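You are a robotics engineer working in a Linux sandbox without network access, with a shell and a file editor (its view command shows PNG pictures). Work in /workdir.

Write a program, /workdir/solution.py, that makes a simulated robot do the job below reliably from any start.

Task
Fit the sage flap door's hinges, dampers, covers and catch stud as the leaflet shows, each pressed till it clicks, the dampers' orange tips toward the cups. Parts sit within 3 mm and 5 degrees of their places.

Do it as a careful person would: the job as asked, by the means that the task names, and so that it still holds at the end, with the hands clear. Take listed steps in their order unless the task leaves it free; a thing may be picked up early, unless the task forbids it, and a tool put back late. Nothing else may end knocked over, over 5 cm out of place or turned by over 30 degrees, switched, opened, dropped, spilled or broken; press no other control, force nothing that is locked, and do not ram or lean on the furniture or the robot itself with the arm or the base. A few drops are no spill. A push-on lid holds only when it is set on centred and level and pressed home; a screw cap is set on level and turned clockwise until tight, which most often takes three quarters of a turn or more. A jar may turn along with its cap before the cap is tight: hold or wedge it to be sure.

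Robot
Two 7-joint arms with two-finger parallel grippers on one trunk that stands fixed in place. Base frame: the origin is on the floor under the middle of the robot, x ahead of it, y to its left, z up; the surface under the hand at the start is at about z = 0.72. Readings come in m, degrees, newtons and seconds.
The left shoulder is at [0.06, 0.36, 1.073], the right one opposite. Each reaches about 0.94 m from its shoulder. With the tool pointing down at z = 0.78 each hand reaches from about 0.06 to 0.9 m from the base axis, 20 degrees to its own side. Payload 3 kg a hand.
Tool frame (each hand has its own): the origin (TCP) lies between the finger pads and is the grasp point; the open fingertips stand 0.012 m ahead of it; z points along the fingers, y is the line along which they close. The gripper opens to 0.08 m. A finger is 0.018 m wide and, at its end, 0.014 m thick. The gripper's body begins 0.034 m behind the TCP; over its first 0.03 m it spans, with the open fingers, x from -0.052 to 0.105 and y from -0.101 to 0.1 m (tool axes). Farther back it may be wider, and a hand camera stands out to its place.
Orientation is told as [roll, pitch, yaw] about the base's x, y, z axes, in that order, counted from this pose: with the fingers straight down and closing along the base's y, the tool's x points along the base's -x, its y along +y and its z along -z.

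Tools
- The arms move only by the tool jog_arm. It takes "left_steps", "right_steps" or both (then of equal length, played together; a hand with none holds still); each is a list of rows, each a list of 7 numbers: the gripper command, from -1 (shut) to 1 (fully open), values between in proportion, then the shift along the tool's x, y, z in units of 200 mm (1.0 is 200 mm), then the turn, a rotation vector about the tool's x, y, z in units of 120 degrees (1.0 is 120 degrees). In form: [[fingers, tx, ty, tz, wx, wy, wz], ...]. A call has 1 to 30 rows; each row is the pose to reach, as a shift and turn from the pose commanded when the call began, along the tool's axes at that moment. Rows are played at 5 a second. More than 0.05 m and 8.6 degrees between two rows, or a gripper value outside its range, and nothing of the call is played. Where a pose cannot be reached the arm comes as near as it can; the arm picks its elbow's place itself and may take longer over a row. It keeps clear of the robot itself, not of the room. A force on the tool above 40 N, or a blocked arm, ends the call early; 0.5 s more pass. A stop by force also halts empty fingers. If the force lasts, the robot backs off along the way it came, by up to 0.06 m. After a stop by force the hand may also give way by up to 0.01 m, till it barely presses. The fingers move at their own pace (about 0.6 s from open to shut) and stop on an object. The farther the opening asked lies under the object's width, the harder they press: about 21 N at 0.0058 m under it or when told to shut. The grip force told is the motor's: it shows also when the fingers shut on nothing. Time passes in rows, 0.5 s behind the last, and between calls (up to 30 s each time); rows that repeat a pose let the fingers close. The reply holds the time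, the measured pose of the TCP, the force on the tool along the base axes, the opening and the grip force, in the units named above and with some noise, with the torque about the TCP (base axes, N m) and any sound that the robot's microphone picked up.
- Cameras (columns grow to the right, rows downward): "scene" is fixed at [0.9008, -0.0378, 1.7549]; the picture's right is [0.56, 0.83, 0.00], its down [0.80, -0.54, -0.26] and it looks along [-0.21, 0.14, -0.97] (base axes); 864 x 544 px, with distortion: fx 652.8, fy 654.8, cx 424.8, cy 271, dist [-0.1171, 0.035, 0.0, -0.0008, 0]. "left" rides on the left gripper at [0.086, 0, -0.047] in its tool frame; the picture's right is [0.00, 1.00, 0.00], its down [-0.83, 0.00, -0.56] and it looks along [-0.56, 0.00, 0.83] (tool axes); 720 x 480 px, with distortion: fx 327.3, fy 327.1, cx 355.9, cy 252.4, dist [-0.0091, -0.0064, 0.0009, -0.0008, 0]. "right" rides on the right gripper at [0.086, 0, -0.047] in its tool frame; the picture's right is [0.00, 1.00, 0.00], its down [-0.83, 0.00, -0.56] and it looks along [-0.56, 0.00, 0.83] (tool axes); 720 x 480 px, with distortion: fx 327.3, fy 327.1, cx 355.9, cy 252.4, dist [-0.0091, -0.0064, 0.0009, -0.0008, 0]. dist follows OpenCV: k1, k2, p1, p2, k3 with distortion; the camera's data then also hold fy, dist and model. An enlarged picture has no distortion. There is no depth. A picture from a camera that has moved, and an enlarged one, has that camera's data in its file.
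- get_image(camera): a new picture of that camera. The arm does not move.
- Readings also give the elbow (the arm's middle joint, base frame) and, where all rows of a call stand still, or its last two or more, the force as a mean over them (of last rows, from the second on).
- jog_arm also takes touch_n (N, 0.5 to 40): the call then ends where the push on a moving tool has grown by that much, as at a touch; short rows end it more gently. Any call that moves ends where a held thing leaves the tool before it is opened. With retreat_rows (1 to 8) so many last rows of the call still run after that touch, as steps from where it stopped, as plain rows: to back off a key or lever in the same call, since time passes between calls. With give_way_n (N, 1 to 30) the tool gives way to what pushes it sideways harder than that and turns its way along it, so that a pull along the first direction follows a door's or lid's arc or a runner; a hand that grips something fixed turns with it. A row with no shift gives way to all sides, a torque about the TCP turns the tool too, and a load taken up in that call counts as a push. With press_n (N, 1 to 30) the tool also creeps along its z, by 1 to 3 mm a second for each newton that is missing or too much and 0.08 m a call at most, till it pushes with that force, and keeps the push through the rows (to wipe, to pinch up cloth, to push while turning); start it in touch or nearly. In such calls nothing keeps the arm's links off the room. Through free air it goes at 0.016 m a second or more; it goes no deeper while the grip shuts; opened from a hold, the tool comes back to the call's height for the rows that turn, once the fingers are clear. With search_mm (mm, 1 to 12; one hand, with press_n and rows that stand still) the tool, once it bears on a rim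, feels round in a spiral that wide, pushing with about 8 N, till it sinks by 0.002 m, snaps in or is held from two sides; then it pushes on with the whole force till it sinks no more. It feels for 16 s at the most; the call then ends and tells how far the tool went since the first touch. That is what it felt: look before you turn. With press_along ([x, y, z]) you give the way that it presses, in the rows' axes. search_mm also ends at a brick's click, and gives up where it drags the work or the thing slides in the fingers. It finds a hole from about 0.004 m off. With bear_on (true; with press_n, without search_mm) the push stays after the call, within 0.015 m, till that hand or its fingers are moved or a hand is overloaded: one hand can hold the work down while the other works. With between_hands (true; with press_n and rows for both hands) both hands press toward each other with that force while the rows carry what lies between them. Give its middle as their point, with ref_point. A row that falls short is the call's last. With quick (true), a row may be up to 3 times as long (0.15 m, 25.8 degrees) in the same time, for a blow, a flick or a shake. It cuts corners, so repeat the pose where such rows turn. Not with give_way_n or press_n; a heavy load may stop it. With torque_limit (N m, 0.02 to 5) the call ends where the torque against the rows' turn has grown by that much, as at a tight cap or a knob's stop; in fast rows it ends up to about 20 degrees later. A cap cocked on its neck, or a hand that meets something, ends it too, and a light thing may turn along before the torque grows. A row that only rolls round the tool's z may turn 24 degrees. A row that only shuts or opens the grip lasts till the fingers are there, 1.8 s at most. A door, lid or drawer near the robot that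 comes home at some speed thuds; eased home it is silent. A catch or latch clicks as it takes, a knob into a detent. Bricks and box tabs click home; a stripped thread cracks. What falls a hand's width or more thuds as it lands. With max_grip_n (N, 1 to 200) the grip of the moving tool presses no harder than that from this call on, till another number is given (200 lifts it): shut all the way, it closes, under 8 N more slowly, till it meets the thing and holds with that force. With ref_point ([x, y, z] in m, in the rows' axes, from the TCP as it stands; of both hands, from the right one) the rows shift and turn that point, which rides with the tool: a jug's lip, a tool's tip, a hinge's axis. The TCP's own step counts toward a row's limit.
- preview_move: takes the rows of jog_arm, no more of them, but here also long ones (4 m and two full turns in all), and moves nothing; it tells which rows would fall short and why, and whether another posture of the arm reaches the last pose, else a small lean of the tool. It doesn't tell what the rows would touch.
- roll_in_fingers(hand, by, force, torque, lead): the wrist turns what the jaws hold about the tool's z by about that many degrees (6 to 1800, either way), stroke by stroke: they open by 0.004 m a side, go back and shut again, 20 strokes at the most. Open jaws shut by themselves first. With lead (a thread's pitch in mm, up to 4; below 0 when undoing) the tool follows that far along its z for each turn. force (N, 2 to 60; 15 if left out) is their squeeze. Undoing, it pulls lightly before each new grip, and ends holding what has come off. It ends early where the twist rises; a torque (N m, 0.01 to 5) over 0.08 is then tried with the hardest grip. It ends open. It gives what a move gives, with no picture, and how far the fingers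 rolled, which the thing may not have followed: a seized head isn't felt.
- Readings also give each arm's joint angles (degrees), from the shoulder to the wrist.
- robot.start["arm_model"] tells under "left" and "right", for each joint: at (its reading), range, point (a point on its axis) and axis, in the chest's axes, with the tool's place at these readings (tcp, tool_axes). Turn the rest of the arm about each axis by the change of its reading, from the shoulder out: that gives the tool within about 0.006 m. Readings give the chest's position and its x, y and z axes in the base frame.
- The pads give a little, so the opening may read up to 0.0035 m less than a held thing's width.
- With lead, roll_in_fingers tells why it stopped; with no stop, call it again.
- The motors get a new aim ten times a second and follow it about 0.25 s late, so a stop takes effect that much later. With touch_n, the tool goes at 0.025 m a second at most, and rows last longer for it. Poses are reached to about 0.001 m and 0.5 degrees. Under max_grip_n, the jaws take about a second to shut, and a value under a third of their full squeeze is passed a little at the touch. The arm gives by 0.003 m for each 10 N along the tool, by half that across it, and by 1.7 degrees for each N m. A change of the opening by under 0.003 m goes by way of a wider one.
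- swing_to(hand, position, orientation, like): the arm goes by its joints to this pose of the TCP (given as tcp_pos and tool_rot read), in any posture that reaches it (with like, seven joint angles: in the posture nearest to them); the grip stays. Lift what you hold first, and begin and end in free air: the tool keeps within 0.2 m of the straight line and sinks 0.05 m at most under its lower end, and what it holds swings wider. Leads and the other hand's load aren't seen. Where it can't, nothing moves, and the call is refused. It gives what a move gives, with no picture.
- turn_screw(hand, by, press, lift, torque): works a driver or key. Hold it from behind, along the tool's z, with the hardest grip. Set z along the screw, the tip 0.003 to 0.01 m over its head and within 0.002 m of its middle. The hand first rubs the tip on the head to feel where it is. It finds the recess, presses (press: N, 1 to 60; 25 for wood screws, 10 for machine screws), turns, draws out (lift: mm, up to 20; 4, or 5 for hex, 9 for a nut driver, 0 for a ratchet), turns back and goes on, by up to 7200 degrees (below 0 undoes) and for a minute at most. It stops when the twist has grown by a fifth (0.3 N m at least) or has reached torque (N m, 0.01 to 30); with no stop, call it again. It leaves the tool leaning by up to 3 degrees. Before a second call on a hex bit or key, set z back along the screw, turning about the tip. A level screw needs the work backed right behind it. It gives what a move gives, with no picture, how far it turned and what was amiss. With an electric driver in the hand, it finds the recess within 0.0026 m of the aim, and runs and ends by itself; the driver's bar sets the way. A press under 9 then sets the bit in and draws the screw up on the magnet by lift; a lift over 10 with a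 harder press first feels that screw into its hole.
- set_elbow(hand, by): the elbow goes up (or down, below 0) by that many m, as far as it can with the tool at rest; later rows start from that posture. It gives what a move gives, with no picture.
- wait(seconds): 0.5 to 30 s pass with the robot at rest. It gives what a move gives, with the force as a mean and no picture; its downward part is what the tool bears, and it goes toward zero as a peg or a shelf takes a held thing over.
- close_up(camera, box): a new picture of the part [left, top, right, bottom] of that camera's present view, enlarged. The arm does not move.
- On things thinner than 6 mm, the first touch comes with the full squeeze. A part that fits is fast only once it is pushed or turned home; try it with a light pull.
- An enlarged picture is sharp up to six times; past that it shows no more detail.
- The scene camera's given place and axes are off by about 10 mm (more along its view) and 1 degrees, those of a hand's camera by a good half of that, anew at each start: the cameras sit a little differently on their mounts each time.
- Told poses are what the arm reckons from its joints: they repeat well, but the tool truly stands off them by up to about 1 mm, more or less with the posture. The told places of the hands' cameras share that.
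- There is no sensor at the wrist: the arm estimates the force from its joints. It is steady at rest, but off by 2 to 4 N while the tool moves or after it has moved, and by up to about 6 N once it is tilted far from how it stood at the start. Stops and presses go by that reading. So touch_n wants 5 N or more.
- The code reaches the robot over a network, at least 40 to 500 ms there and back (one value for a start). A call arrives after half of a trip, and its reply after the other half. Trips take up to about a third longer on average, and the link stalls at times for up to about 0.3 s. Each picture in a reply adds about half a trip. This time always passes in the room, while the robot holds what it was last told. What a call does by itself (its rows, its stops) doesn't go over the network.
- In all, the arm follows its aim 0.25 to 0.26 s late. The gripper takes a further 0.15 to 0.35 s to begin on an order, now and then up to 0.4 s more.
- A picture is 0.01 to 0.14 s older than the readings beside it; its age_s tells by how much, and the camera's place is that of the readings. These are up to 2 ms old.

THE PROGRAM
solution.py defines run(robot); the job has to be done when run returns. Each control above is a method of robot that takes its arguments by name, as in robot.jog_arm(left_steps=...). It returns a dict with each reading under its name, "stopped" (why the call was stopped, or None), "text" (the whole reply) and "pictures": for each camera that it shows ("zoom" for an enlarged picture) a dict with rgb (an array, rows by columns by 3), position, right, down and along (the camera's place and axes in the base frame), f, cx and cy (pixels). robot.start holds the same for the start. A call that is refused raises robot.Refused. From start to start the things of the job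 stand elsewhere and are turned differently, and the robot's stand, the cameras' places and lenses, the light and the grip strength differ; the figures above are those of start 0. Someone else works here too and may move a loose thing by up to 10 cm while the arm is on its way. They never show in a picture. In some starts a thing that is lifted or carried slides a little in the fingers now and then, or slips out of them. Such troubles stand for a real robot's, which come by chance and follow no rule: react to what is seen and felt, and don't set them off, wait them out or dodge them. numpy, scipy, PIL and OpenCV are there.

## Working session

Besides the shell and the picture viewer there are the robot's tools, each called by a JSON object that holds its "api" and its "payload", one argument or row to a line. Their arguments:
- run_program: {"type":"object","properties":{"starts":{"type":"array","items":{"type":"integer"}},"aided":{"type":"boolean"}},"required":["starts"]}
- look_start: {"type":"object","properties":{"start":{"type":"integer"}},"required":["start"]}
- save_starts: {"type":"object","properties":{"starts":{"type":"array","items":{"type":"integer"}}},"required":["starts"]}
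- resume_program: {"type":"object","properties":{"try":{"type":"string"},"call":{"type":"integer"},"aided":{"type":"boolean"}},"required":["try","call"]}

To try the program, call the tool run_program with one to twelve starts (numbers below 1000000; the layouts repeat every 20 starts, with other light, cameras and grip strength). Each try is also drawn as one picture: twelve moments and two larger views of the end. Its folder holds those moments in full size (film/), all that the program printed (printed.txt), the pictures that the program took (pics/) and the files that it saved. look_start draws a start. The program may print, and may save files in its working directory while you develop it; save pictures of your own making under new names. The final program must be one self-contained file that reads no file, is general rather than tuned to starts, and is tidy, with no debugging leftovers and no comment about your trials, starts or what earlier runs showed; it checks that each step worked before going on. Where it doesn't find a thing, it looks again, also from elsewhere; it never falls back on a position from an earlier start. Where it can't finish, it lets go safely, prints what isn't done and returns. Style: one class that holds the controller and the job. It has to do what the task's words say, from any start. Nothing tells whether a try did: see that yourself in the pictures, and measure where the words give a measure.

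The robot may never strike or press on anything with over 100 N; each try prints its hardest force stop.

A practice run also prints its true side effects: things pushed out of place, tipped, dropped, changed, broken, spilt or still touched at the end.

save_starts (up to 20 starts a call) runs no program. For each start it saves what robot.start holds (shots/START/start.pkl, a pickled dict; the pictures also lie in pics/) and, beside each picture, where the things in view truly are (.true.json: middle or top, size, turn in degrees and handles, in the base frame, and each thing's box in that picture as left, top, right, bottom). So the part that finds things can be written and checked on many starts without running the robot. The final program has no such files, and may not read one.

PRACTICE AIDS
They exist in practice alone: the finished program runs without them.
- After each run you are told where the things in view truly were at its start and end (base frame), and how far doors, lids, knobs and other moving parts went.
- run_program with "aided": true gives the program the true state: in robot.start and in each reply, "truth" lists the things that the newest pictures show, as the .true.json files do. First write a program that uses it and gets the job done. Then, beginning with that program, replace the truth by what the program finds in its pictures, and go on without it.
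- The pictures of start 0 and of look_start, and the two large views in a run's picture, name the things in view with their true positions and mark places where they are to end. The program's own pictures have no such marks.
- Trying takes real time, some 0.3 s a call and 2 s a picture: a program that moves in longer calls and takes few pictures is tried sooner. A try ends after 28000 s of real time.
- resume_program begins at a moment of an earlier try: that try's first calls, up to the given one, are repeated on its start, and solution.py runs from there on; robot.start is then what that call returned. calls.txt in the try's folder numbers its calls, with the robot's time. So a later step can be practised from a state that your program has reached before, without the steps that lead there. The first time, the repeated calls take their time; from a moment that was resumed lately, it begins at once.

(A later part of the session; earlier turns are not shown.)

```bash
cd /workdir; cat src/c_find.py src/d_arm.py
```

```text
# ---------------------------------------------------------------- finding things

def tints(rgb, blur=1.0):
    """Logarithms of red over green, of blue over green, and of green."""
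    red, green, blue = cv2.split(np.log(cv2.GaussianBlur(rgb.astype(np.float32), (0, 0), blur) + 4))
    return red - green, blue - green, green


def millimetre(view):
    """Pixels to the millimetre on the bench."""
    return MM * scale(view, ground(view, view.size / 2, BENCH_Z))


def smoothed(mask, size, *steps):
    """The mask after these morphological steps with a round brush that many pixels wide."""
    brush = cv2.getStructuringElement(cv2.MORPH_ELLIPSE, (2 * int(size / 2) + 1,) * 2)
    mask = mask.astype(np.uint8)
    for step in steps:
        mask = cv2.morphologyEx(mask, step, brush)
    return mask > 0


def patches(view, mask, height):
    """The outlines of the mask's patches on a level plane, the largest first."""
    found = cv2.findContours(mask.astype(np.uint8), cv2.RETR_EXTERNAL, cv2.CHAIN_APPROX_SIMPLE)[0]
    return [np.float32(ground(view, contour[:, 0], height)[:, :2])
            for contour in sorted(found, key=cv2.contourArea, reverse=True)]


def rectangle(rim):
    """Middle, length, width and the long side's direction of the least rectangle round a rim."""
    middle, (length, width), yaw = cv2.minAreaRect(rim / MM)
    if length < width:
        length, width, yaw = width, length, yaw + 90
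    return np.array(middle) * MM, length * MM, width * MM, yaw


def polygon(rim, tolerance):
    """The corners of a convex figure that keeps within tolerance (m) of a rim's hull."""
    return cv2.approxPolyDP(cv2.convexHull(rim), tolerance, True)[:, 0]


def depth_in(rim, point):
    """How far a point lies inside a rim."""
    return cv2.pointPolygonTest(rim, (float(point[0]), float(point[1])), True)


def hull_mask(view, rim, height):
    mask = np.zeros(view.rgb.shape[:2], np.uint8)
    pixels = project(view, np.c_[rim, np.full(len(rim), height)])
    return cv2.fillConvexPoly(mask, cv2.convexHull(np.int32(pixels)), 1) > 0


def sampled(view, mask, points):
    pixels = np.clip(project(view, points), 0, view.size - 1).astype(int)
    return mask[pixels[..., 1], pixels[..., 0]]


def door_tint(view, door):
    """The tints of the door's face, which tell the colour cast of a camera."""
    points = apply(door, disc(0.07, 0.005))
    points = points[inside(view, project(view, points))]
    return np.array([np.median(sampled(view, plane, points)) for plane in tints(view.rgb)])


def colours(view, tint):
    """Masks of the colours in a view of the bench, judged against the wood's own colour."""
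    shown, planes = view.rgb[..., 0] > 0, tints(view.rgb)
    wood = tint + [0.40, -0.08, -0.07]
    woody = shown & (np.abs(planes[0] - wood[0]) < 0.08) & (np.abs(planes[1] - wood[1]) < 0.1)
    red, blue, light = (plane - np.float32(np.median(plane[woody]) if woody.any() else guess)
                        for plane, guess in zip(planes, wood))
    green = (red + blue < -0.17) & (red < -0.15)
    gaudy = green | (blue - red > 0.8)
    grey, brass = shown & ~gaudy & (blue - red > 0.28), shown & ~gaudy & (blue < -0.27)
    return SimpleNamespace(
        gaudy=gaudy, grey=grey, brass=brass, orange=red > 0.17,
        wood=shown & ~green & ~brass & (blue - red < 0.15), white=grey & (light > 0.05),
        pale=shown & (blue > 0.08) & (light > -0.7), slate=grey & (light > -1.4) & (light < 0.2),
        black=grey & (light < -0.7) | shown & (light < -1.1), mm=millimetre(view))


def find_door(view, done):
    """The pose of the door with these sites done, from its green face and its holes, or None."""
    red, blue, _ = tints(view.rgb)
    green = (red + blue < -0.27) & (red < 0.06) & (blue - red > -0.42)
    face = smoothed(green, 8 * millimetre(view), cv2.MORPH_OPEN, cv2.MORPH_CLOSE)
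    for rim in patches(view, face, DOOR_Z)[:3]:
        middle, length, width, yaw = rectangle(rim)
        if 0.32 < length < 0.41 and 0.15 < width < 0.23:
            guesses = [pose([*middle, DOOR_Z], yaw=yaw + turn) for turn in (0, 180)]
            mark, at = best_fit([crop(view, corners(DOOR, guesses[0]), 0.07)],
                                merged(door_with(np.eye(4), done)), guesses,
                                firmness((20, 20, 30), (1, 1, 3)), (12, 8, 5, 3.5, 2.5, 1.8))
            if mark > 0.35:
                return at
    return None


def laid_flat(view, door):
    """The level pose, at the door's known height, that shows at the same place in the view."""
    return pose(ground(view, project(view, door[:3, 3]), DOOR_Z), yaw=yaw_of(door))


def find_door_near(view, door):
    """Mark and pose of the bare door in a wide view from a hand, given roughly where it lies."""
    plan = plan_view([view], door[:3, 3], 0.27, MM)
    guesses = [turned(door, turn) for turn in (-2, 0, 2)]
    ranked = scan([plan], DOOR, guesses, disc(0.06, 0.004), 0.004)
    return best_fit([view], DOOR, leading(ranked, 4, 0.004), firmness((10, 10, 10), (1, 1, 2)),
                    (12, 8, 5, 3, 2, 1.4))


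def find_bench(view, hue, door):
    """The convex rim of the wooden top that the door lies on."""
    top = smoothed(hue.wood | silhouette(view, [(DOOR, door)], 0.03), 4 * hue.mm, cv2.MORPH_CLOSE)
    top = smoothed(top, 20 * hue.mm, cv2.MORPH_OPEN)
    _, labels = cv2.connectedComponents(top.astype(np.uint8))
    column, row = project(view, door[:3, 3]).astype(int)
    rim = patches(view, labels == labels[row, column], BENCH_Z)[0]
    return polygon(rim, 0.004)


def sides(rim):
    """Middle, length and direction of each side of a polygon."""
    return [((a + b) / 2, norm(b - a), np.degrees(np.arctan2(*(b - a)[::-1])))
            for a, b in zip(rim, np.roll(rim, -1, 0))]


def find_leaflet(view, hue):
    """The pose of the leaflet's stand, or None."""
    paper = smoothed(hue.white, 4 * hue.mm, cv2.MORPH_OPEN)
    rims = patches(view, smoothed(paper, 12 * hue.mm, cv2.MORPH_CLOSE), BENCH_Z)
    guesses = [pose([*middle, BENCH_Z], yaw=yaw) for rim in rims[:5]
               for middle, length, yaw in sides(polygon(rim, 0.02)) if abs(length - 0.42) < 0.05]
    mark, at = best_fit([view], LEAFLET, guesses, firmness((15, 15, 2), (0.5, 0.5, 3)),
                        (16, 10, 6, 4))
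    return at if mark > 0.4 else None


def find_rack(view, hue, door, bench):
    """The pose of the hinges' rack, which stands square to the bench near the door, or None."""
    ranked, shifts = [], disc(0.42, 0.004)
    for yaw in {round(yaw + turn) % 360 for _, length, yaw in sides(bench) if length > 0.3
                for turn in range(0, 360, 90)}:
        at = pose([*door[:2, 3], RACK_Z], yaw=yaw)
        wooden = sampled(view, hue.wood, corners(RACK, at)[4:8] + shifts[:, None]).sum(1) >= 3
        ranked += scan([view], RACK, [at], shifts[wooden], 0.004) if wooden.any() else []
    mark, at = best_fit([view], RACK, leading(ranked, 4, 0.004),
                        firmness((5, 5, 1), (0.2, 0.2, 1.5)), (6, 4, 2.5))
    return at if mark > 0.28 else None


def find_fixtures(view, hue, world):
    """Adds to the world what it still lacks of the bench, the leaflet and the rack."""
    if world.bench is None:
        world.bench = find_bench(view, hue, world.door)
    if world.leaflet is None:
        world.leaflet = find_leaflet(view, hue)
    if world.rack is None:
        world.rack = find_rack(view, hue, world.door, world.bench)


def boards_of(world):
    return [(DOOR, world.door)] + ([] if world.rack is None else [(RACK, world.rack)])


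def board_under(boards, points):
    """The height of what lies under each point: one of these (shape, pose) boards or the bench."""
    heights = np.full(len(points), (BENCH_Z + MAT_Z) / 2)
    for shape, at in boards:
        within = np.abs(apply(inverse(at), points)[:, :2]) < shape.corners[0].max(0)[:2]
        heights[within.all(1)] = at[2, 3]
    return heights


def in_solid(boards, point):
    """Whether a point lies within the bench or a board, away from the rims of its holes."""
    rims = np.vstack([apply(at, shape.samples[shape.samples[:, 14] < 0, :3])
                      for shape, at in boards])
    return (point[2] < board_under(boards, point[None])[0]
            and norm((rims - point)[:, :2], axis=1).min() > 0.007)


def lacks(world, kind):
    return sum(part.kind == kind for part in world.loose) < len(open_sites(world, kind))


def middle_of(kind, at):
    points = corners(SHAPES[kind], np.eye(4))
    return apply(at, (points.min(0) + points.max(0)) / 2)


def apart(part, other):
    """The distance between the middles of two parts; infinite unless they are of one kind."""
    middles = [middle_of(one.kind, one.at)[:2] for one in (part, other)]
    return norm(middles[0] - middles[1]) if part.kind == other.kind else np.inf


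def overlap(part, other):
    """Whether two parts take up much the same place on the bench."""
    bodies = [cv2.convexHull(np.float32(apply(one.at, SHAPES[one.kind].corners[0])[:, :2] / MM))
              for one in (part, other)]
    return cv2.intersectConvexConvex(*bodies)[0] > 0.3 * min(map(cv2.contourArea, bodies))


def unspun(kind, at):
    """The same pose, but for a stud that stands on end without its meaningless turn."""
    on_end = kind == "stud" and abs(at[2, 2]) > 0.8
    return turned(at, -np.degrees(np.arctan2(at[1, 0], at[0, 0]))) if on_end else at


def yaws_of(kind, rest, step):
    return [0] if kind == "stud" and rest[0] % 180 == 0 else range(0, 360, step)


def likeness(view, hue, kind, at):
    """How much the view looks like a part at that pose, from 0 to 1: by the edges, by the colours
    of the pieces, and by whether it stands out from what is round it."""
    shape, paints = SHAPES[kind], PAINT[kind]
    part = crop(view, corners(shape, at), 0.008)
    left, top = np.rint(view.centre - part.centre).astype(int)
    window = np.s_[top:top + part.size[1], left:left + part.size[0]]
    pieces = np.full(part.rgb.shape[:2], -1, np.int16)
    middles = apply(at, [piece.mean(0) for piece in shape.corners])
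    for piece in np.argsort(-norm(middles - view.pose[:3, 3], axis=1)):
        cv2.fillConvexPoly(pieces, piece_hull(part, shape.corners[piece], at), int(piece))
    pieces[silhouette(part, view.cover)] = -1
    ring = silhouette(part, [(shape, at)], 0.006) & ~silhouette(part, [(shape, at)], 0.003)
    if not ring.any() or (pieces < 0).all():
        return 0.0
    alone = min(1, 1.5 - 6 * getattr(hue, paints[0])[window][ring].mean())
    mark = agreement(part, shape, at, 0.7 * MM) * max(alone, closedness(part, shape, at))
    for paint in set(paints) - {None}:
        mask = np.isin(pieces, [piece for piece, own in enumerate(paints) if own == paint])
        if mask.sum() > 12 * hue.mm ** 2:
            share = getattr(hue, paint)[window][mask].mean()
            if paint == "brass":
                share *= max(0, 1 - 4 * (hue.grey & hue.pale)[window][mask].mean())
            mark *= min(1, share / (0.6 if paint == paints[0] else 0.25))
    return mark


def find_kind(view, hue, free, world, kind, rests):
    """All that looks like this kind of part in the free pixels."""
    shape, step, boards = SHAPES[kind], STEPS[kind], boards_of(world)
    colour = np.float32(getattr(hue, PAINT[kind][0]) & free)
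    dense = cv2.blur(colour, (round(13 * hue.mm),) * 2) > (0.25 if kind == "stud" else 0.55)
    stride = max(1, round(step / MM * hue.mm))
    pixels = stride * np.argwhere(dense[::stride, ::stride])[:, ::-1]
    guesses = [world.door @ site.seat @ pose(3 * MM * UP) for site in open_sites(world, kind)]
    guesses += [part.at for part in world.earlier if part.kind == kind]
    if kind == "hinge" and world.rack is not None:
        guesses += [world.rack @ pose(cup * MM) for cup in RACK_CUPS]
    heights = board_under(boards[:1 if kind == "hinge" else 2], ground(view, pixels, DOOR_Z + 0.01))
    for rest in rests:
        lying = resting(shape, *rest, 0)
        body = apply(lying, shape.corners[0].mean(0))
        lying = shifted(lying, body * [-1, -1, 0])
        places = ground(view, pixels, heights[:, None] + body[2])
        places[:, 2] = heights
        cells, cell_of = np.unique(places // [0.09, 0.09, 0.005], axis=0, return_inverse=True)
        ranked = []
        for here in (places[cell_of == cell] for cell in range(len(cells))):
            ranked += scan([crop(view, here, np.ptp(corners(shape, lying)) + 0.01)], shape,
                           [pose(here.mean(0), yaw=yaw) @ lying
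                            for yaw in yaws_of(kind, rest, 8 if kind == "hinge" else 12)],
                           here - here.mean(0), step)
        guesses += leading(ranked, 20 if rest == RESTS[kind][0] else 8, step)
    found = []
    for guess in guesses:
        at = fit([crop(view, corners(shape, guess), 0.012)], shape, guess,
                 firmness((3, 3, 1.5), (3, 3, 6)), (3, 2, 1.4, 1))
        part = SimpleNamespace(kind=kind, at=at)
        doubts = sum(apart(part, other) < 0.008 for other in world.refuted)
        part.mark = likeness(view, hue, kind, at) * 0.7 ** doubts
        if at[2, 3] > board_under(boards, at[None, :3, 3])[0] - 0.003:
            found.append(part)
    return found


def find_closely(views, world, part):
    """The mark and the pose of a part near the place where it seems to be, in views from several
    sides. Where no steady way to lie fits well, it may be leaning on something."""
    kind, shape, step, boards = part.kind, SHAPES[part.kind], STEPS[part.kind], boards_of(world)
    heights = board_under(boards, corners(shape, part.at))
    levels = np.arange(heights.min() - 0.008, heights.max() + 0.007, 1.5 * step)
    place = np.r_[middle_of(kind, part.at)[:2], levels.mean()]
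    shifts = np.vstack([disc(6 * step, step) + (level - place[2]) * UP for level in levels])
    things = fixtures(world) + door_with(world.door, world.done)
    covered = [new_view(view.rgb, view.f, view.centre, view.pose, view.cover + things)
               for view in views]
    for rests, count in ((RESTS[kind], 12), (RESTS[kind] + LEANS[kind], 24)):
        guesses = [pose(place, yaw=yaw) @ resting(shape, *rest, 0)
                  for rest in rests for yaw in yaws_of(kind, rest, 15)]
        guesses = [part.at] + leading(scan(views, shape, guesses, shifts, step), count, step)
        mark, at = best_fit(covered, shape, guesses, firmness((6, 6, 8), (10, 10, 10)),
                            (5, 3.5, 2.5, 1.8, 1.3, 1))
        if kind == "stud" and in_solid(boards, apply(at, shape.corners[1].mean(0))):
            at = at @ pose(11 * MM * UP, roll=180)  # its head looks the same from both sides
        mark *= corners(shape, at)[:, 2].min() > BENCH_Z - 0.004
        if mark > 0.55:
            break
    return mark, unspun(kind, at)


def find_clutter(view, hue, bench, free):
    """The rims of the light, green or blue things, other than specks, in the free pixels."""
    things = smoothed((hue.white | hue.gaudy) & free, 3 * hue.mm, cv2.MORPH_OPEN)
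    rims = patches(view, smoothed(things, 8 * hue.mm, cv2.MORPH_CLOSE), BENCH_Z)
    return [cv2.convexHull(rim)[:, 0] for rim in rims
            if rectangle(rim)[1] > 0.03 and depth_in(bench, rectangle(rim)[0]) > 0.02]


def sightings(view, hue, world, thorough):
    """Yields what looks like the parts that the world still lacks in a plan view, the likeliest
    first; also notes the clutter. A thorough search takes in odd ways to lie and faint signs."""
    leaflet = [thing for thing in fixtures(world) if thing[0] is LEAFLET]
    known = silhouette(view, leaflet + door_with(world.door, world.done)[1:], 0.003)
    free = hull_mask(view, world.bench, BENCH_Z) & ~known & (view.rgb[..., 0] > 0)
    reach = np.any([hull_mask(view, (shoulder + disc(0.93, 0.05))[:, :2], BENCH_Z)
                    for shoulder in SHOULDERS.values()], axis=0)

    def search(*kinds):
        found = [part for kind in kinds if lacks(world, kind) for part in find_kind(
            view, hue, free & reach, world, kind, RESTS[kind][:None if thorough else USUAL[kind]])]
        tried = []
        for part in sorted(found, key=lambda entry: -entry.mark):
            alike = [other for other in tried if other.kind == part.kind]
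            if (lacks(world, part.kind) and part.mark > (0.1 if thorough else 0.22)
                    and len(alike) < 5 and all(apart(part, other) > 0.01 for other in alike)
                    and not any(overlap(part, other) for other in world.loose)):
                tried.append(part)
                yield part

    yield from search("hinge")
    free &= ~silhouette(view, loose_things(world.loose), 0.003)
    world.clutter = world.clutter or find_clutter(
        view, hue, world.bench, free & ~silhouette(view, [(DOOR, world.door)], 0.004))
    for rim in world.clutter:
        if rectangle(rim)[1] > 0.06:
            free &= ~hull_mask(view, rim, BENCH_Z)
    yield from search("damper", "cover", "stud")


# ---------------------------------------------------------------- the arms and their grasps

HANDS = ("left", "right")
OTHER = {"left": "right", "right": "left"}
SHOULDERS = {"left": np.array([0.06, 0.36, 1.073]), "right": np.array([0.06, -0.36, 1.073])}
SIDE = {"left": 1, "right": -1}
HAND_EYE = (0.086, 0, -0.047)
EASY_JOINTS = [10, 0, 0, 135, 0, 47, 15]
DOWN = np.diag([-1.0, 1.0, -1.0, 1.0])


def tool_pose(position, yaw, lean=0.0):
    """Fingers down; a lean above 0 lifts the camera's side."""
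    return pose(position, 0, lean, yaw) @ DOWN


def wrist_turn(hand, degrees):
    """The tool's turn against the arm's direction, counted the way that the wrist can make it."""
    return SIDE[hand] * ((SIDE[hand] * degrees + 225) % 360 - 225)


def strain(hand, tools):
    """The cost of reaching tool poses: near 0 where it is easy, infinite where it can't be done."""
    arm = tools[..., :3, 3] - 0.207 * tools[..., :3, 2] - SHOULDERS[hand]
    x, y, z = np.moveaxis(np.einsum("...ij,...i->...j", tools[..., :3, :3], arm), -1, 0)
    stretch = np.hypot(np.hypot(x, y) - 0.088, z)
    turn = np.abs(SIDE[hand] * wrist_turn(hand, np.degrees(np.arctan2(-y, -x))) + 45)
    across = norm(tools[..., :2, 3] - SHOULDERS[hand][:2] * [1, -1], axis=-1)
    cost = (stretch / 2 + np.maximum(stretch - 0.66, 0) / 0.04 + np.maximum(turn - 130, 0) / 40
            + np.maximum(0.42 - across, 0) / 0.1)
    possible = (stretch < 0.703) & (stretch > 0.24) & (turn < 152) & (across > 0.34)
    return np.where(possible, cost, np.inf)


def meeting_pose(tools, taker, bench):
    """The pose well over the bench at which a part is handed over, given both hands' poses on it.
    With its camera on top, the taker's arm keeps the posture that it needs to go on."""
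    place = max(itertools.product((0.47, 0.52, 0.57), (0, 0.08, -0.08), [0.92]),
                key=lambda point: min(depth_in(bench, point), 0.13))
    poses = np.array([pose(place, pitch=turn) @ pose(roll=-90 * SIDE[taker])
                      for turn in range(0, 360, 15)])
    costs = sum(strain(hand, poses @ tools[hand]) for hand in HANDS)
    return poses[(costs - 3 * (poses @ tools[taker])[:, 2, 0]).argmin()]


def straight(start, end, step):
    """Poses along the straight way, a step (m) apart at the most."""
    distance, angle = gap(start, end)
    count = int(max(distance / step, angle / 7)) + 1
    return [between(start, end, (k + 1) / count) for k in range(count)]


def swing(hand, start, end, step):
    """Poses along a way round the shoulder on which the wrist stays within its range."""
    def polar(tool):
        x, y, z = tool[:3, 3] - SHOULDERS[hand]
        bearing = np.degrees(np.arctan2(y, x))
        local = pose(yaw=-bearing) @ tool @ DOWN
        lean = unit(np.cross(UP, local[:3, 2])) * np.radians(tilt_of(local))
        turn = wrist_turn(hand, yaw_of(twist(np.r_[0, 0, 0, -lean]) @ local))
        return np.r_[bearing, np.hypot(x, y), z, turn, lean]

    def tool_at(bearing, radius, z, turn, *lean):
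        return (pose(SHOULDERS[hand], yaw=bearing) @ twist([radius, 0, z, *lean])
                @ pose(yaw=turn) @ DOWN)

    ends = polar(start), polar(end)
    ends[1][0] = ends[0][0] + (ends[1][0] - ends[0][0] + 180) % 360 - 180
    fine = [tool_at(*values) for values in np.linspace(*ends, 9)]
    rows = 8 * max(max(np.divide(gap(a, b), (step, step * 175))) for a, b in zip(fine, fine[1:]))
    return [tool_at(*values) for values in np.linspace(*ends, int(rows) + 2)[1:]]


def finger_shape(opening):
    """Both fingers, in the tool's frame."""
    shape, inner = new_shape(), opening / MM / 2
    for side in (-1, 1):
        pad, root = (inner - 0.6, inner + 15), (inner, inner + 27)
        add_box(shape, (-9.5, 9.5), np.multiply(side, pad), (-10, 12.5), outlined=False)
        add_box(shape, (-11, 11), np.multiply(side, root), (-34, -8), outlined=False)
    return shape


@functools.cache
def hand_points(opening):
    """Points on the underside of the fingers and the gripper's body, in the tool's frame."""
    def lattice(x, y, z, spacing):
        lines = (np.linspace(a, b, int(np.ceil((b - a) / spacing)) + 1) for a, b in (x, y))
        return np.array(list(itertools.product(*lines, [z]))) * MM

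    finger = np.vstack([lattice((-9, 9), (0, 14), 12, 3.5), lattice((-9, 9), (0, 15), 0, 4),
                        lattice((-10, 10), (0, 20), -10, 4), lattice((-11, 11), (0, 27), -22, 5)])
    finger[:, 1] += opening / 2
    body = [lattice((-52, 105), (-101, 101), z, spacing) for z, spacing in ((-34, 7), (-64, 40))]
    return np.vstack([finger, finger * [1, -1, 1], *body])


def new_hold(tool, opening, cost, **more):
    """A place of the tool on a thing, in the thing's frame, with the opening on the way there."""
    return SimpleNamespace(tool=tool, opening=opening, cost=cost,
                           points=apply(tool, hand_points(opening)), **more)


def grasps_of(spots, spins, width, fits=True):
    """Grasps from above; spots hold y and z (mm) of the TCP and a cost. Only those with fits
    leave the part free to be pressed in."""
    return [new_hold(tool_pose(np.array([0, y, z + abs(lean) / 7]) * MM, spin, lean),
                     (width + slack) * MM, cost + abs(lean) / 40 + 0.7 * (slack < 12),
                     width=width * MM, fits=fits)
            for (y, z, cost), spin, lean, slack
            in itertools.product(spots, spins, (0, 10, -10, 20, -20), (12, 6))]


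def grasps_round(centres, spins, width, leans=range(50, 311, 10), depths=(0, 4, 8, 11)):
    """Grasps for a part that doesn't lie the right way up; the TCP stays depth (mm) short of
    a centre, the first of which is the best."""
    return [new_hold(tool_pose(np.multiply(centre, MM), spin, lean) @ pose(-depth * MM * UP),
                     (width + 12) * MM, depth / 8 + (centre != centres[0]), width=width * MM,
                     fits=False)
            for centre, spin, lean, depth in itertools.product(centres, spins, leans, depths)]


def grasps_askew(centre, spins, width):
    """Grasps for a part that leans to one side; the fingers roll it straight as they shut."""
    return [new_hold(pose(np.multiply(centre, MM), pitch=roll) @ tool_pose(0.006 * UP, spin, lean),
                     (width + 14) * MM, 3 + abs(lean) / 40, width=width * MM, fits=False)
            for roll, spin, lean in itertools.product((-25, 25), spins, (0, 15, -15))]


def grasps_aside(centre, spins, width, aside, lean=0):
    """Grasps with the pads' edges, aside (mm) off the centre, for a part that is hemmed in."""
    return [new_hold(tool_pose(np.multiply(centre, MM), spin, lean)
                     @ pose((side * aside * MM, 0, -abs(more) / 7 * MM), pitch=more),
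                     (width + 7) * MM, 2.5 + abs(more) / 40, width=width * MM, fits=False)
            for spin, side, more in itertools.product(spins, (-1, 1), (0, 20, -20))]


SIDEWISE, ENDWISE = (90, -90), (0, 180)
GRASPS = {
    "hinge": (grasps_of([(16, 21, 0), (16, 25, 0.6)], SIDEWISE, 17.8)
              + grasps_of([(28, 23, 0.8), (50, 24, 1.2), (14, 27.5, 2), (28, 27.5, 2),
                           (62, 27.5, 3)], SIDEWISE, 17.8, fits=False)
              + grasps_askew((0, 20, 17), SIDEWISE, 17.8)
              + grasps_round([(0, 0, -6)], ENDWISE, 34.6, range(60, 301, 10), depths=(4, 8))),
    "damper": (grasps_of([(0, 10, 0), (0, 15, 0.6)], SIDEWISE, 24.3)
               + grasps_of([(-6, 13, 1.5)], ENDWISE, 39.1, fits=False)
               + grasps_aside((0, 0, 15), SIDEWISE, 24.3, 8)
               + grasps_round([(0, 0, 5), (0, -7, 3), (0, 7, 3)], SIDEWISE, 24.3)
               + grasps_round([(0, -6, 8)], ENDWISE, 39.1, depths=(0, 4, 7, 10))),
    "cover": (grasps_of([(0, 5, 0), (0, 8.5, 0.6)], SIDEWISE, 24.3)
              + grasps_of([(0, 8.5, 1.5)], ENDWISE, 33, fits=False)
              + grasps_aside((0, 0, 8.5), SIDEWISE, 24.3, 10)
              + grasps_aside((0, 0, 8.5), ENDWISE, 33, 7)
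              + grasps_round([(0, 0, -2), (0, -10, -3), (0, 10, -3)], SIDEWISE, 24.3)
              + grasps_round([(0, 0, 1), (-9, 0, -3), (9, 0, -3)], ENDWISE, 33, depths=(0, 4, 7))),
    "stud": (grasps_of([(0, 16, 0)], SAME["stud"], 18)
             + grasps_round([(0, 0, 5.5)], SIDEWISE, 18, range(40, 131, 10))
             + grasps_round([(0, 0, 5.5)], SIDEWISE, 18, range(230, 321, 10))
             + grasps_aside((0, 0, 16), SAME["stud"], 18, 5)
             + grasps_round([(0, 0, -13)], SAME["stud"], 7.6, leans=[180], depths=[0])
             + grasps_aside((0, 0, -13), SAME["stud"], 7.6, 5, lean=180))}

# Places from which a hand's camera looks at a part: nine leans for each of 24 turns.
VIEWPOINTS = [new_hold(pose((0, 0, 0), roll, pitch, yaw) @ tool_pose(0.1 * UP, 0), 0.06,
                       (abs(roll) + abs(pitch)) / 30)
              for yaw in range(0, 360, 15) for roll in (0, 18, -18) for pitch in (0, 18, -18)]

# To slide the door, one hand pinches the wall behind a cup hole and the other forks a corner.
PINCHES = [new_hold(tool_pose((cup + [0, 18.25, 4]) * MM, spin, lean), 0.014, lean / 20, closed=0)
           for cup in CUPS for spin in (0, 180) for lean in (0, 10)]
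FORKS = [new_hold(tool_pose(np.array([x * 173.6, y * 83.6, abs(lean) / 7 - 1]) * MM,
                            x * y * 45 + spin, lean), 0.048, abs(lean) / 20, closed=0.038)
         for x in (-1, 1) for y in (-1, 1) for spin in (0, 180) for lean in (0, 15, -15)]
```

```bash
cd /workdir; cat src/e_plan.py
```

```text
# ---------------------------------------------------------------- planning
# A world holds the poses of door, rack and leaflet, the rims of the bench and of the clutter on
# it, the loose parts, the sites that are done, the door's planned slide, the sightings that a close
# look refuted and the tool poses at which something failed.

CELL, MAP_CORNER, MAP_SIZE = 1.5 * MM, np.array([0.0, -0.9]), (900, 1200)


def fixtures(world):
    return [(shape, at) for shape, at in ((RACK, world.rack), (LEAFLET, world.leaflet))
            if at is not None]


def door_with(door, sites):
    return [(DOOR, door)] + [(SHAPES[site.kind], door @ site.seat) for site in sites]


def loose_things(parts, *but):
    return [(SHAPES[part.kind], part.at) for part in parts if id(part) not in map(id, but)]


def open_sites(world, kind=None):
    return [site for site in SITES if kind in (None, site.kind)
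            and not any(site is done for done in world.done)]


def on_door(world, part):
    x, y, z = apply(inverse(world.door), corners(SHAPES[part.kind], part.at).mean(0))
    return abs(x) < 0.18 and abs(y) < 0.09 and z > 0


def relief_of(world, things):
    """Maps of the height of the fixtures and these things, with wide and narrow margins."""
    heights = np.full(MAP_SIZE, BENCH_Z, np.float32)
    for rim in world.clutter:
        cv2.fillConvexPoly(heights, np.int32((rim - MAP_CORNER) / CELL)[:, ::-1].copy(),
                           BENCH_Z + min(0.09, 2.5 * rectangle(rim)[2]))
    for shape, at in fixtures(world) + things:
        for piece, (normals, offsets) in zip(shape.corners, shape.solids):
            points, normals = apply(at, piece), normals @ at[:3, :3].T
            cells = np.clip(np.int32(np.rint((points[:, :2] - MAP_CORNER) / CELL)), 0,
                            np.subtract(MAP_SIZE, 1))
            low, high = cells.min(0), cells.max(0) + 1
            mask = cv2.fillConvexPoly(np.zeros(high - low, np.uint8),
                                      cv2.convexHull((cells - low)[:, ::-1].copy()), 1)
            rows, columns = np.nonzero(mask) + low[:, None]
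            places = np.c_[rows, columns] * CELL + MAP_CORNER
            top = np.full(len(places), points[:, 2].max())
            for normal, offset in zip(normals, offsets + normals @ at[:3, 3]):
                if normal[2] > 0.5:
                    top = np.minimum(top, (offset - places @ normal[:2]) / normal[2])
            heights[rows, columns] = np.maximum(heights[rows, columns], top)
    wide, narrow = (cv2.dilate(heights, cv2.getStructuringElement(cv2.MORPH_ELLIPSE, (size, size)))
                    for size in (9, 3))
    return SimpleNamespace(wide=wide, narrow=narrow, failures=world.failures)


def present_relief(world, *but):
    return relief_of(world, door_with(world.door, world.done) + loose_things(world.loose, *but))


def headroom(heights, points):
    """How far each set of points could sink before one of them touches."""
    cells = np.int32((points[..., :2] - MAP_CORNER) / CELL + 0.5)
    under = heights.take(cells[..., 0] * MAP_SIZE[1] + cells[..., 1], mode="clip")
    return (points[..., 2] - under).min(-1)


def hold_costs(relief, holds, at):
    """For each hand and each hold on a thing at that pose, the cost of coming down to it:
    infinite where it is out of reach or something is hit."""
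    tools = at @ np.array([hold.tool for hold in holds])
    lean = np.degrees(np.arccos(np.clip(-tools[:, 2, 2], -1, 1)))
    costs = np.array([strain(hand, tools) for hand in HANDS]) + np.maximum(lean - 20, 0) / 10
    costs[:, lean > 43] = np.inf
    viable = np.flatnonzero(costs.min(0) < np.inf)
    if len(viable):
        points = apply(at, np.array([holds[index].points for index in viable]))
        wide, narrow = (headroom(heights, points) > MM for heights in (relief.wide, relief.narrow))
        costs[:, viable] += np.where(narrow, 1.2 * ~wide, np.inf)
    for hand, tool in relief.failures:
        close = norm(tools[:, :2, 3] - tool[:2, 3], axis=1) < 0.02
        alike = (tools[:, :3, :3] * tool[:3, :3]).sum((1, 2))
        costs[HANDS.index(hand)] += close * ((alike > 2.5) + 2 * (alike > 2.985))
    return costs


def taking_costs(relief, kind, at):
    """For each hand and each grasp, the cost of taking a part; it is high under an overhang."""
    roofed = headroom(relief.wide, rim_points(corners(SHAPES[kind], at), DOOR_Z + 0.015)) < 0
    return hold_costs(relief, GRASPS[kind], at) + 5 * roofed + [g.cost for g in GRASPS[kind]]


def taking_now(world, part, *but):
    return taking_costs(present_relief(world, part, *but), part.kind, part.at)


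def only(costs, kind, test):
    """The costs of those grasps alone that pass the test."""
    return np.where([test(grasp) for grasp in GRASPS[kind]], costs, np.inf)


def viewing_move(world, part):
    """The hand and its two poses, about a quarter turn apart, that show a part best."""
    points = corners(SHAPES[part.kind], part.at)
    place = pose([*middle_of(part.kind, part.at)[:2], BENCH_Z + 0.017])
    tools = place @ np.array([hold.tool for hold in VIEWPOINTS])
    costs = hold_costs(present_relief(world), VIEWPOINTS, place) + [h.cost for h in VIEWPOINTS]
    for shape, at in boards_of(world):
        costs += [4 * hides(shape, apply(inverse(at), points), apply(tool, HAND_EYE)).mean()
                  for tool in inverse(at) @ tools]
    tools, costs = tools.reshape(24, 9, 4, 4), costs.reshape(2, 24, 9)
    pairs = [SimpleNamespace(cost=own[k].min() + own[k - steps].min() + abs(steps - 6) / 3,
                             hand=hand, tools=[tools[i, own[i].argmin()] for i in (k, k - steps)])
             for hand, own in zip(HANDS, costs) for k in range(24) for steps in range(3, 9)]
    return min(pairs, key=lambda move: move.cost)


def best_move(relief, kind, taking, at, targets):
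    """The cheapest way to bring a part to one of the targets, given the costs of taking it."""
    usable = np.flatnonzero(taking.min(0) < np.inf)
    if not len(usable):
        return SimpleNamespace(cost=np.inf)
    grasps = [GRASPS[kind][index] for index in usable]
    costs = np.array([taking[:, usable] + hold_costs(relief, grasps, target)
                      + gap(at, target)[1] / 500 for target in targets])
    target, hand, grasp = np.unravel_index(costs.argmin(), costs.shape)
    return SimpleNamespace(cost=costs.min(), hand=HANDS[hand], grasp=grasps[grasp],
                           target=targets[target], index=(hand, usable[grasp]))


def fitting_move(relief, kind, taking, at, seat):
    return best_move(relief, kind, only(taking, kind, lambda grasp: grasp.fits), at,
                     [seat @ pose(yaw=turn) for turn in SAME[kind]])


def from_below(grasp):
    return grasp.tool[2, 2] > 0.99


def lifting_move(world, part, taking):
    """The cheapest way to take a part that lies on its back."""
    return best_move(present_relief(world, part), part.kind, only(taking, part.kind, from_below),
                     part.at, [part.at])


def taking_over(kind, giver, held):
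    """The costs of taking a part from above, crosswise to the fingers of the hand that holds it."""
    costs = np.array([[np.inf if hand == giver else grasp.cost for grasp in GRASPS[kind]]
                      for hand in HANDS])
    return only(costs, kind, lambda grasp: grasp.tool[2, 2] < -0.99
                and abs(grasp.tool[:3, 1] @ held.tool[:3, 1]) < 0.1)


def dragging_move(world, part):
    """The cheapest way to drag a part by its top to where it can be taken."""
    relief, boards = present_relief(world, part), boards_of(world)
    points, place = corners(SHAPES[part.kind], part.at), part.at[:3, 3]
    crest = points[points[:, 2] > points[:, 2].max() - 0.003]
    top = np.r_[crest.mean(0)[:2], crest[:, 2].max() + 0.012]
    back, depth = inverse(part.at), min(0.035, depth_in(world.bench, place))
    holds = [new_hold(back @ tool_pose(top + aside + abs(lean) / 9 * MM * UP, yaw, lean), 0.004,
                      150 * norm(aside) + abs(lean) / 15)
             for aside in disc(0.012, 0.006) for yaw in range(0, 360, 30) for lean in (0, 25, -25)]
    rim = rim_points(points, points[:, 2].min() + 0.005)
    best, first = SimpleNamespace(cost=np.inf), hold_costs(relief, holds, part.at)
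    for shift in np.vstack([disc(0.032, 0.008), disc(0.09, 0.03)]):
        way = [shifted(part.at, share * shift) for share in (0.7, 1)]
        if (headroom(relief.narrow, np.linspace(rim, rim + shift, 5)[1:]).min() > 0
                and (board_under(boards, points + shift) == board_under(boards, place[None])).all()
                and depth_in(world.bench, place + shift) > depth):
            costs = (np.maximum(first, hold_costs(relief, holds, way[-1]))
                     + [hold.cost for hold in holds] + 30 * norm(shift)
                     + sum(taking_costs(relief, part.kind, at).min() for at in way))
            hand, hold = np.unravel_index(costs.argmin(), costs.shape)
            if costs.min() < best.cost:
                best = SimpleNamespace(cost=costs.min(), hand=HANDS[hand], hold=holds[hold],
                                       shift=shift)
    return best


def upright(kind):
    return resting(SHAPES[kind], *RESTS[kind][0], 0)


def next_rests(part):
    """The ways to set a part down next, the better first: upright where the wrist can turn it that
    far, else tipped so that it falls upright or onto its back, from which the other hand can take
    it over; failing that, as it is."""
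    shape, tilt = SHAPES[part.kind], tilt_of(part.at)

    def tipped(degrees):
        axis = unit(np.cross(UP, part.at[:3, 2]))
        at = twist(np.r_[0, 0, 0, axis * np.radians(degrees)]) @ part.at
        return resting(shape, *angles_of(at)[:2], MM)

    if tilt < 25:
        return [upright(part.kind)]
    if tilt < (35 if part.kind == "stud" else 60):
        return [upright(part.kind), tipped(0)]
    return [tipped(min(55, 180 - tilt) if part.kind == "stud" or tilt > 110 else -55), tipped(0)]


def spare_spots(world, part, lying, keep_clear):
    """Costs and poses, in the door's frame, of the free spots on the door, the cheapest first."""
    shape, back = SHAPES[part.kind], inverse(world.door)
    things = ([(other, back @ at) for other, at in loose_things(world.loose, part)]
              + door_with(np.eye(4), SITES)[1:])
    taken = KDTree(np.vstack([rim_points(corners(*thing)) for thing in things]))
    top = corners(shape, lying)[:, 2].max() + 4 * MM
    hands = KDTree([point[:2] for point in keep_clear if point[2] < top] + [(1, 1)])
    steady = tilt_of(lying) < 25
    limits = np.array([0.172, 0.082]) - (0 if steady else 0.015)
    spots = []
    for yaw in range(0, 1 if part.kind == "stud" and steady else 360, 45):
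        rim = rim_points(corners(shape, turned(lying, yaw)))
        for shift in itertools.product(np.linspace(-0.15, 0.15, 21), np.linspace(-0.06, 0.06, 9)):
            points = rim + shift
            if (np.abs(points) < limits).all() and hands.query(points)[0].min() > 0.015:
                spot, room = shifted(turned(lying, yaw), [*shift, 0]), taken.query(points)[0].min()
                if room > 0.022:
                    spots.append((4 * gap(world.door @ spot, part.at)[0] + 40 * max(0, 0.04 - room)
                                  + steady * min(yaw, 360 - yaw) / 400, spot))
    return sorted(spots, key=lambda entry: entry[0])


def spare_move(world, part, taking, rests):
    """The cheapest move of a part to a free spot on the door, from which it can be fitted later."""
    slide, kind = world.slide, part.kind
    door = slide.goal if slide else world.door
    keep_clear = np.vstack([hold.points for hold in slide.holds.values()]) if slide else ()
    relief, later = present_relief(world, part), relief_of(world, door_with(door, world.done))
    best, tried = SimpleNamespace(cost=np.inf), 0
    for lying in rests:
        for cost, spot in spare_spots(world, part, lying, keep_clear):
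            move = best_move(relief, kind, taking, part.at, [world.door @ spot])
            move.cost += cost + 10 * near(world.door @ spot, part.at, 0.03, 20)
            if move.cost < best.cost and tilt_of(lying) < 25:
                again = taking_costs(later, kind, door @ spot)
                then = [fitting_move(later, kind, again, door @ spot, door @ site.seat).cost
                        for site in open_sites(world, kind)]
                move.cost += min(then) / 2 + np.minimum(then, 10).mean() / 2
            best = min(best, move, key=lambda entry: entry.cost)
            tried += best.cost < np.inf
            if tried > 150:
                break
        if tried:
            break
    return best


def site_reach(doors, site):
    """The tool's poses for fitting a site and each hand's costs for them, for poses of the door."""
    grasps = [grasp for grasp in GRASPS[site.kind] if grasp.fits and grasp.cost <= 0.5]
    tools = [doors @ (site.seat @ grasp.tool) for grasp in grasps]
    return tools, np.array([[grasp.cost + strain(hand, tool) for grasp, tool in zip(grasps, tools)]
                            for hand in HANDS])


def site_strain(doors, sites):
    """The cost of reaching the hardest of the sites, for each pose of the door."""
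    return np.max([site_reach(doors, site)[1].min((0, 1)) for site in sites], axis=0)


def door_room(doors, points):
    """How far the nearest of the points lies outside the door's rim, for each pose of the door."""
    room = np.inf
    for some in np.array_split(points, len(points) // 20 + 1):
        local = (some - doors[..., None, :2, 3]) @ doors[..., :2, :2]
        room = np.minimum(room, (np.abs(local) - (0.18, 0.09)).max(-1).min(-1))
    return room


def rim_points(points, *height):
    """Points along the rim of these as seen from above; in space if a height is given."""
    rim = [np.r_[corner, height] for corner in cv2.convexHull(np.float32(points[:, :2]))[:, 0]]
    return np.vstack([np.linspace(a, b, int(norm(b - a) / 0.01) + 2)
                      for a, b in zip(rim, np.roll(rim, -1, 0))])


def door_way(start, goal):
    farthest = norm(corners(DOOR, goal) - corners(DOOR, start), axis=1).max()
    shares = np.linspace(0, 1, int(farthest / 0.012) + 3)
    return np.array([between(start, goal, share) for share in shares])


def door_holds(relief, way):
    """The cheapest pair of holds, one for each hand, that can slide the door along the way."""
    holds, doors = PINCHES + FORKS, way[[0, len(way) // 2, -1]]
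    costs = np.max([hold_costs(relief, holds, door) for door in doors], axis=0)
    pairs = []
    for (i, left), (k, right) in itertools.product(enumerate(holds), repeat=2):
        cost = costs[0, i] + costs[1, k] + left.cost + right.cost
        span = way[0, :3, :3] @ (left.tool - right.tool)[:3, 3]
        if cost < np.inf and left.closed != right.closed and span[1] > 0 and norm(span) > 0.28:
            pairs.append((cost, dict(left=left, right=right)))
    return min(pairs, key=lambda pair: pair[0])[1] if pairs else None


def door_move(world):
    """The cheapest slide of the door that brings all open sites within reach, or None."""
    turns = [turned(world.door, turn) for turn in range(-28, 29, 4)]
    shifts = list(itertools.product(np.arange(-0.16, 0.161, 0.008), repeat=2))
    doors = np.repeat(turns, len(shifts), axis=0)
    doors[:, :2, 3] += np.tile(shifts, (len(turns), 1))
    fixed = np.vstack([rim_points(rim) for rim in
                       [corners(*thing) for thing in fixtures(world)] + world.clutter])
    margin = min(0.008, door_room(world.door, fixed) - MM)
    doors = doors[door_room(doors, fixed) > 0.008]
    costs = site_strain(pose((0.006, 0, 0)) @ doors, open_sites(world))
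    doors, costs = doors[costs < 1.7], costs[costs < 1.7]
    rim = corners(DOOR, np.eye(4))[4:8]
    costs += 10 * norm((doors - world.door) @ np.c_[rim, [1] * 4].T, axis=1).mean(1)
    for part in world.loose:
        if not on_door(world, part):
            close = door_room(doors, corners(SHAPES[part.kind], part.at)[:, :2]) < 0.025
            costs += close * (0.4 if part.kind in ("damper", "cover") else 0.8)
    relief = relief_of(world, door_with(world.door, world.done)[1:])
    for index in np.argsort(costs)[:600]:
        goal = doors[index]
        borne = [depth_in(world.bench, point)
                 for point in apply(goal, [(0, 0, 0), STUD_HOLE * MM, *np.multiply(CUPS, MM)])]
        way = door_way(world.door, goal)
        if borne[0] > 0.07 and min(borne) > 0.025 and door_room(way, fixed).min() > margin:
            holds = door_holds(relief, way)
            if holds:
                return SimpleNamespace(goal=goal, way=way, holds=holds)
    return None


def in_the_way(world, part):
    """Whether a loose part hinders the door's slide or another part, or would be hard to take
    when its turn comes."""
    slide, at = world.slide, part.at
    door = slide.goal if slide else world.door
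    if slide:
        alone = relief_of(world, loose_things([part])).wide
        alone[alone == relief_of(world, []).wide] = 0
        riding = on_door(world, part)
        if any(headroom(alone, apply(stage, hold.points)) < MM
               for hold in slide.holds.values() for stage in slide.way[:1 if riding else None]):
            return True
        if riding:
            at = door @ inverse(world.door) @ at
        else:
            room = door_room(slide.way, rim_points(corners(SHAPES[part.kind], at)))
            if room.min() < min(0.008, room[0] - MM):
                return True
    last = max(index for index, site in enumerate(SITES) if site.kind == part.kind)
    bare, later = (taking_costs(relief_of(world, door_with(door, sites)), part.kind, at).min()
                   for sites in (world.done, SITES[:last + 1]))
    seats = KDTree(np.vstack([rim_points(corners(*thing))
                              for thing in door_with(door, open_sites(world))[1:]]))
    room = seats.query(rim_points(corners(SHAPES[part.kind], at)))[0].min()
    return (on_door(world, part) and room < 0.012) or later == np.inf or later > bare + 2.5
```

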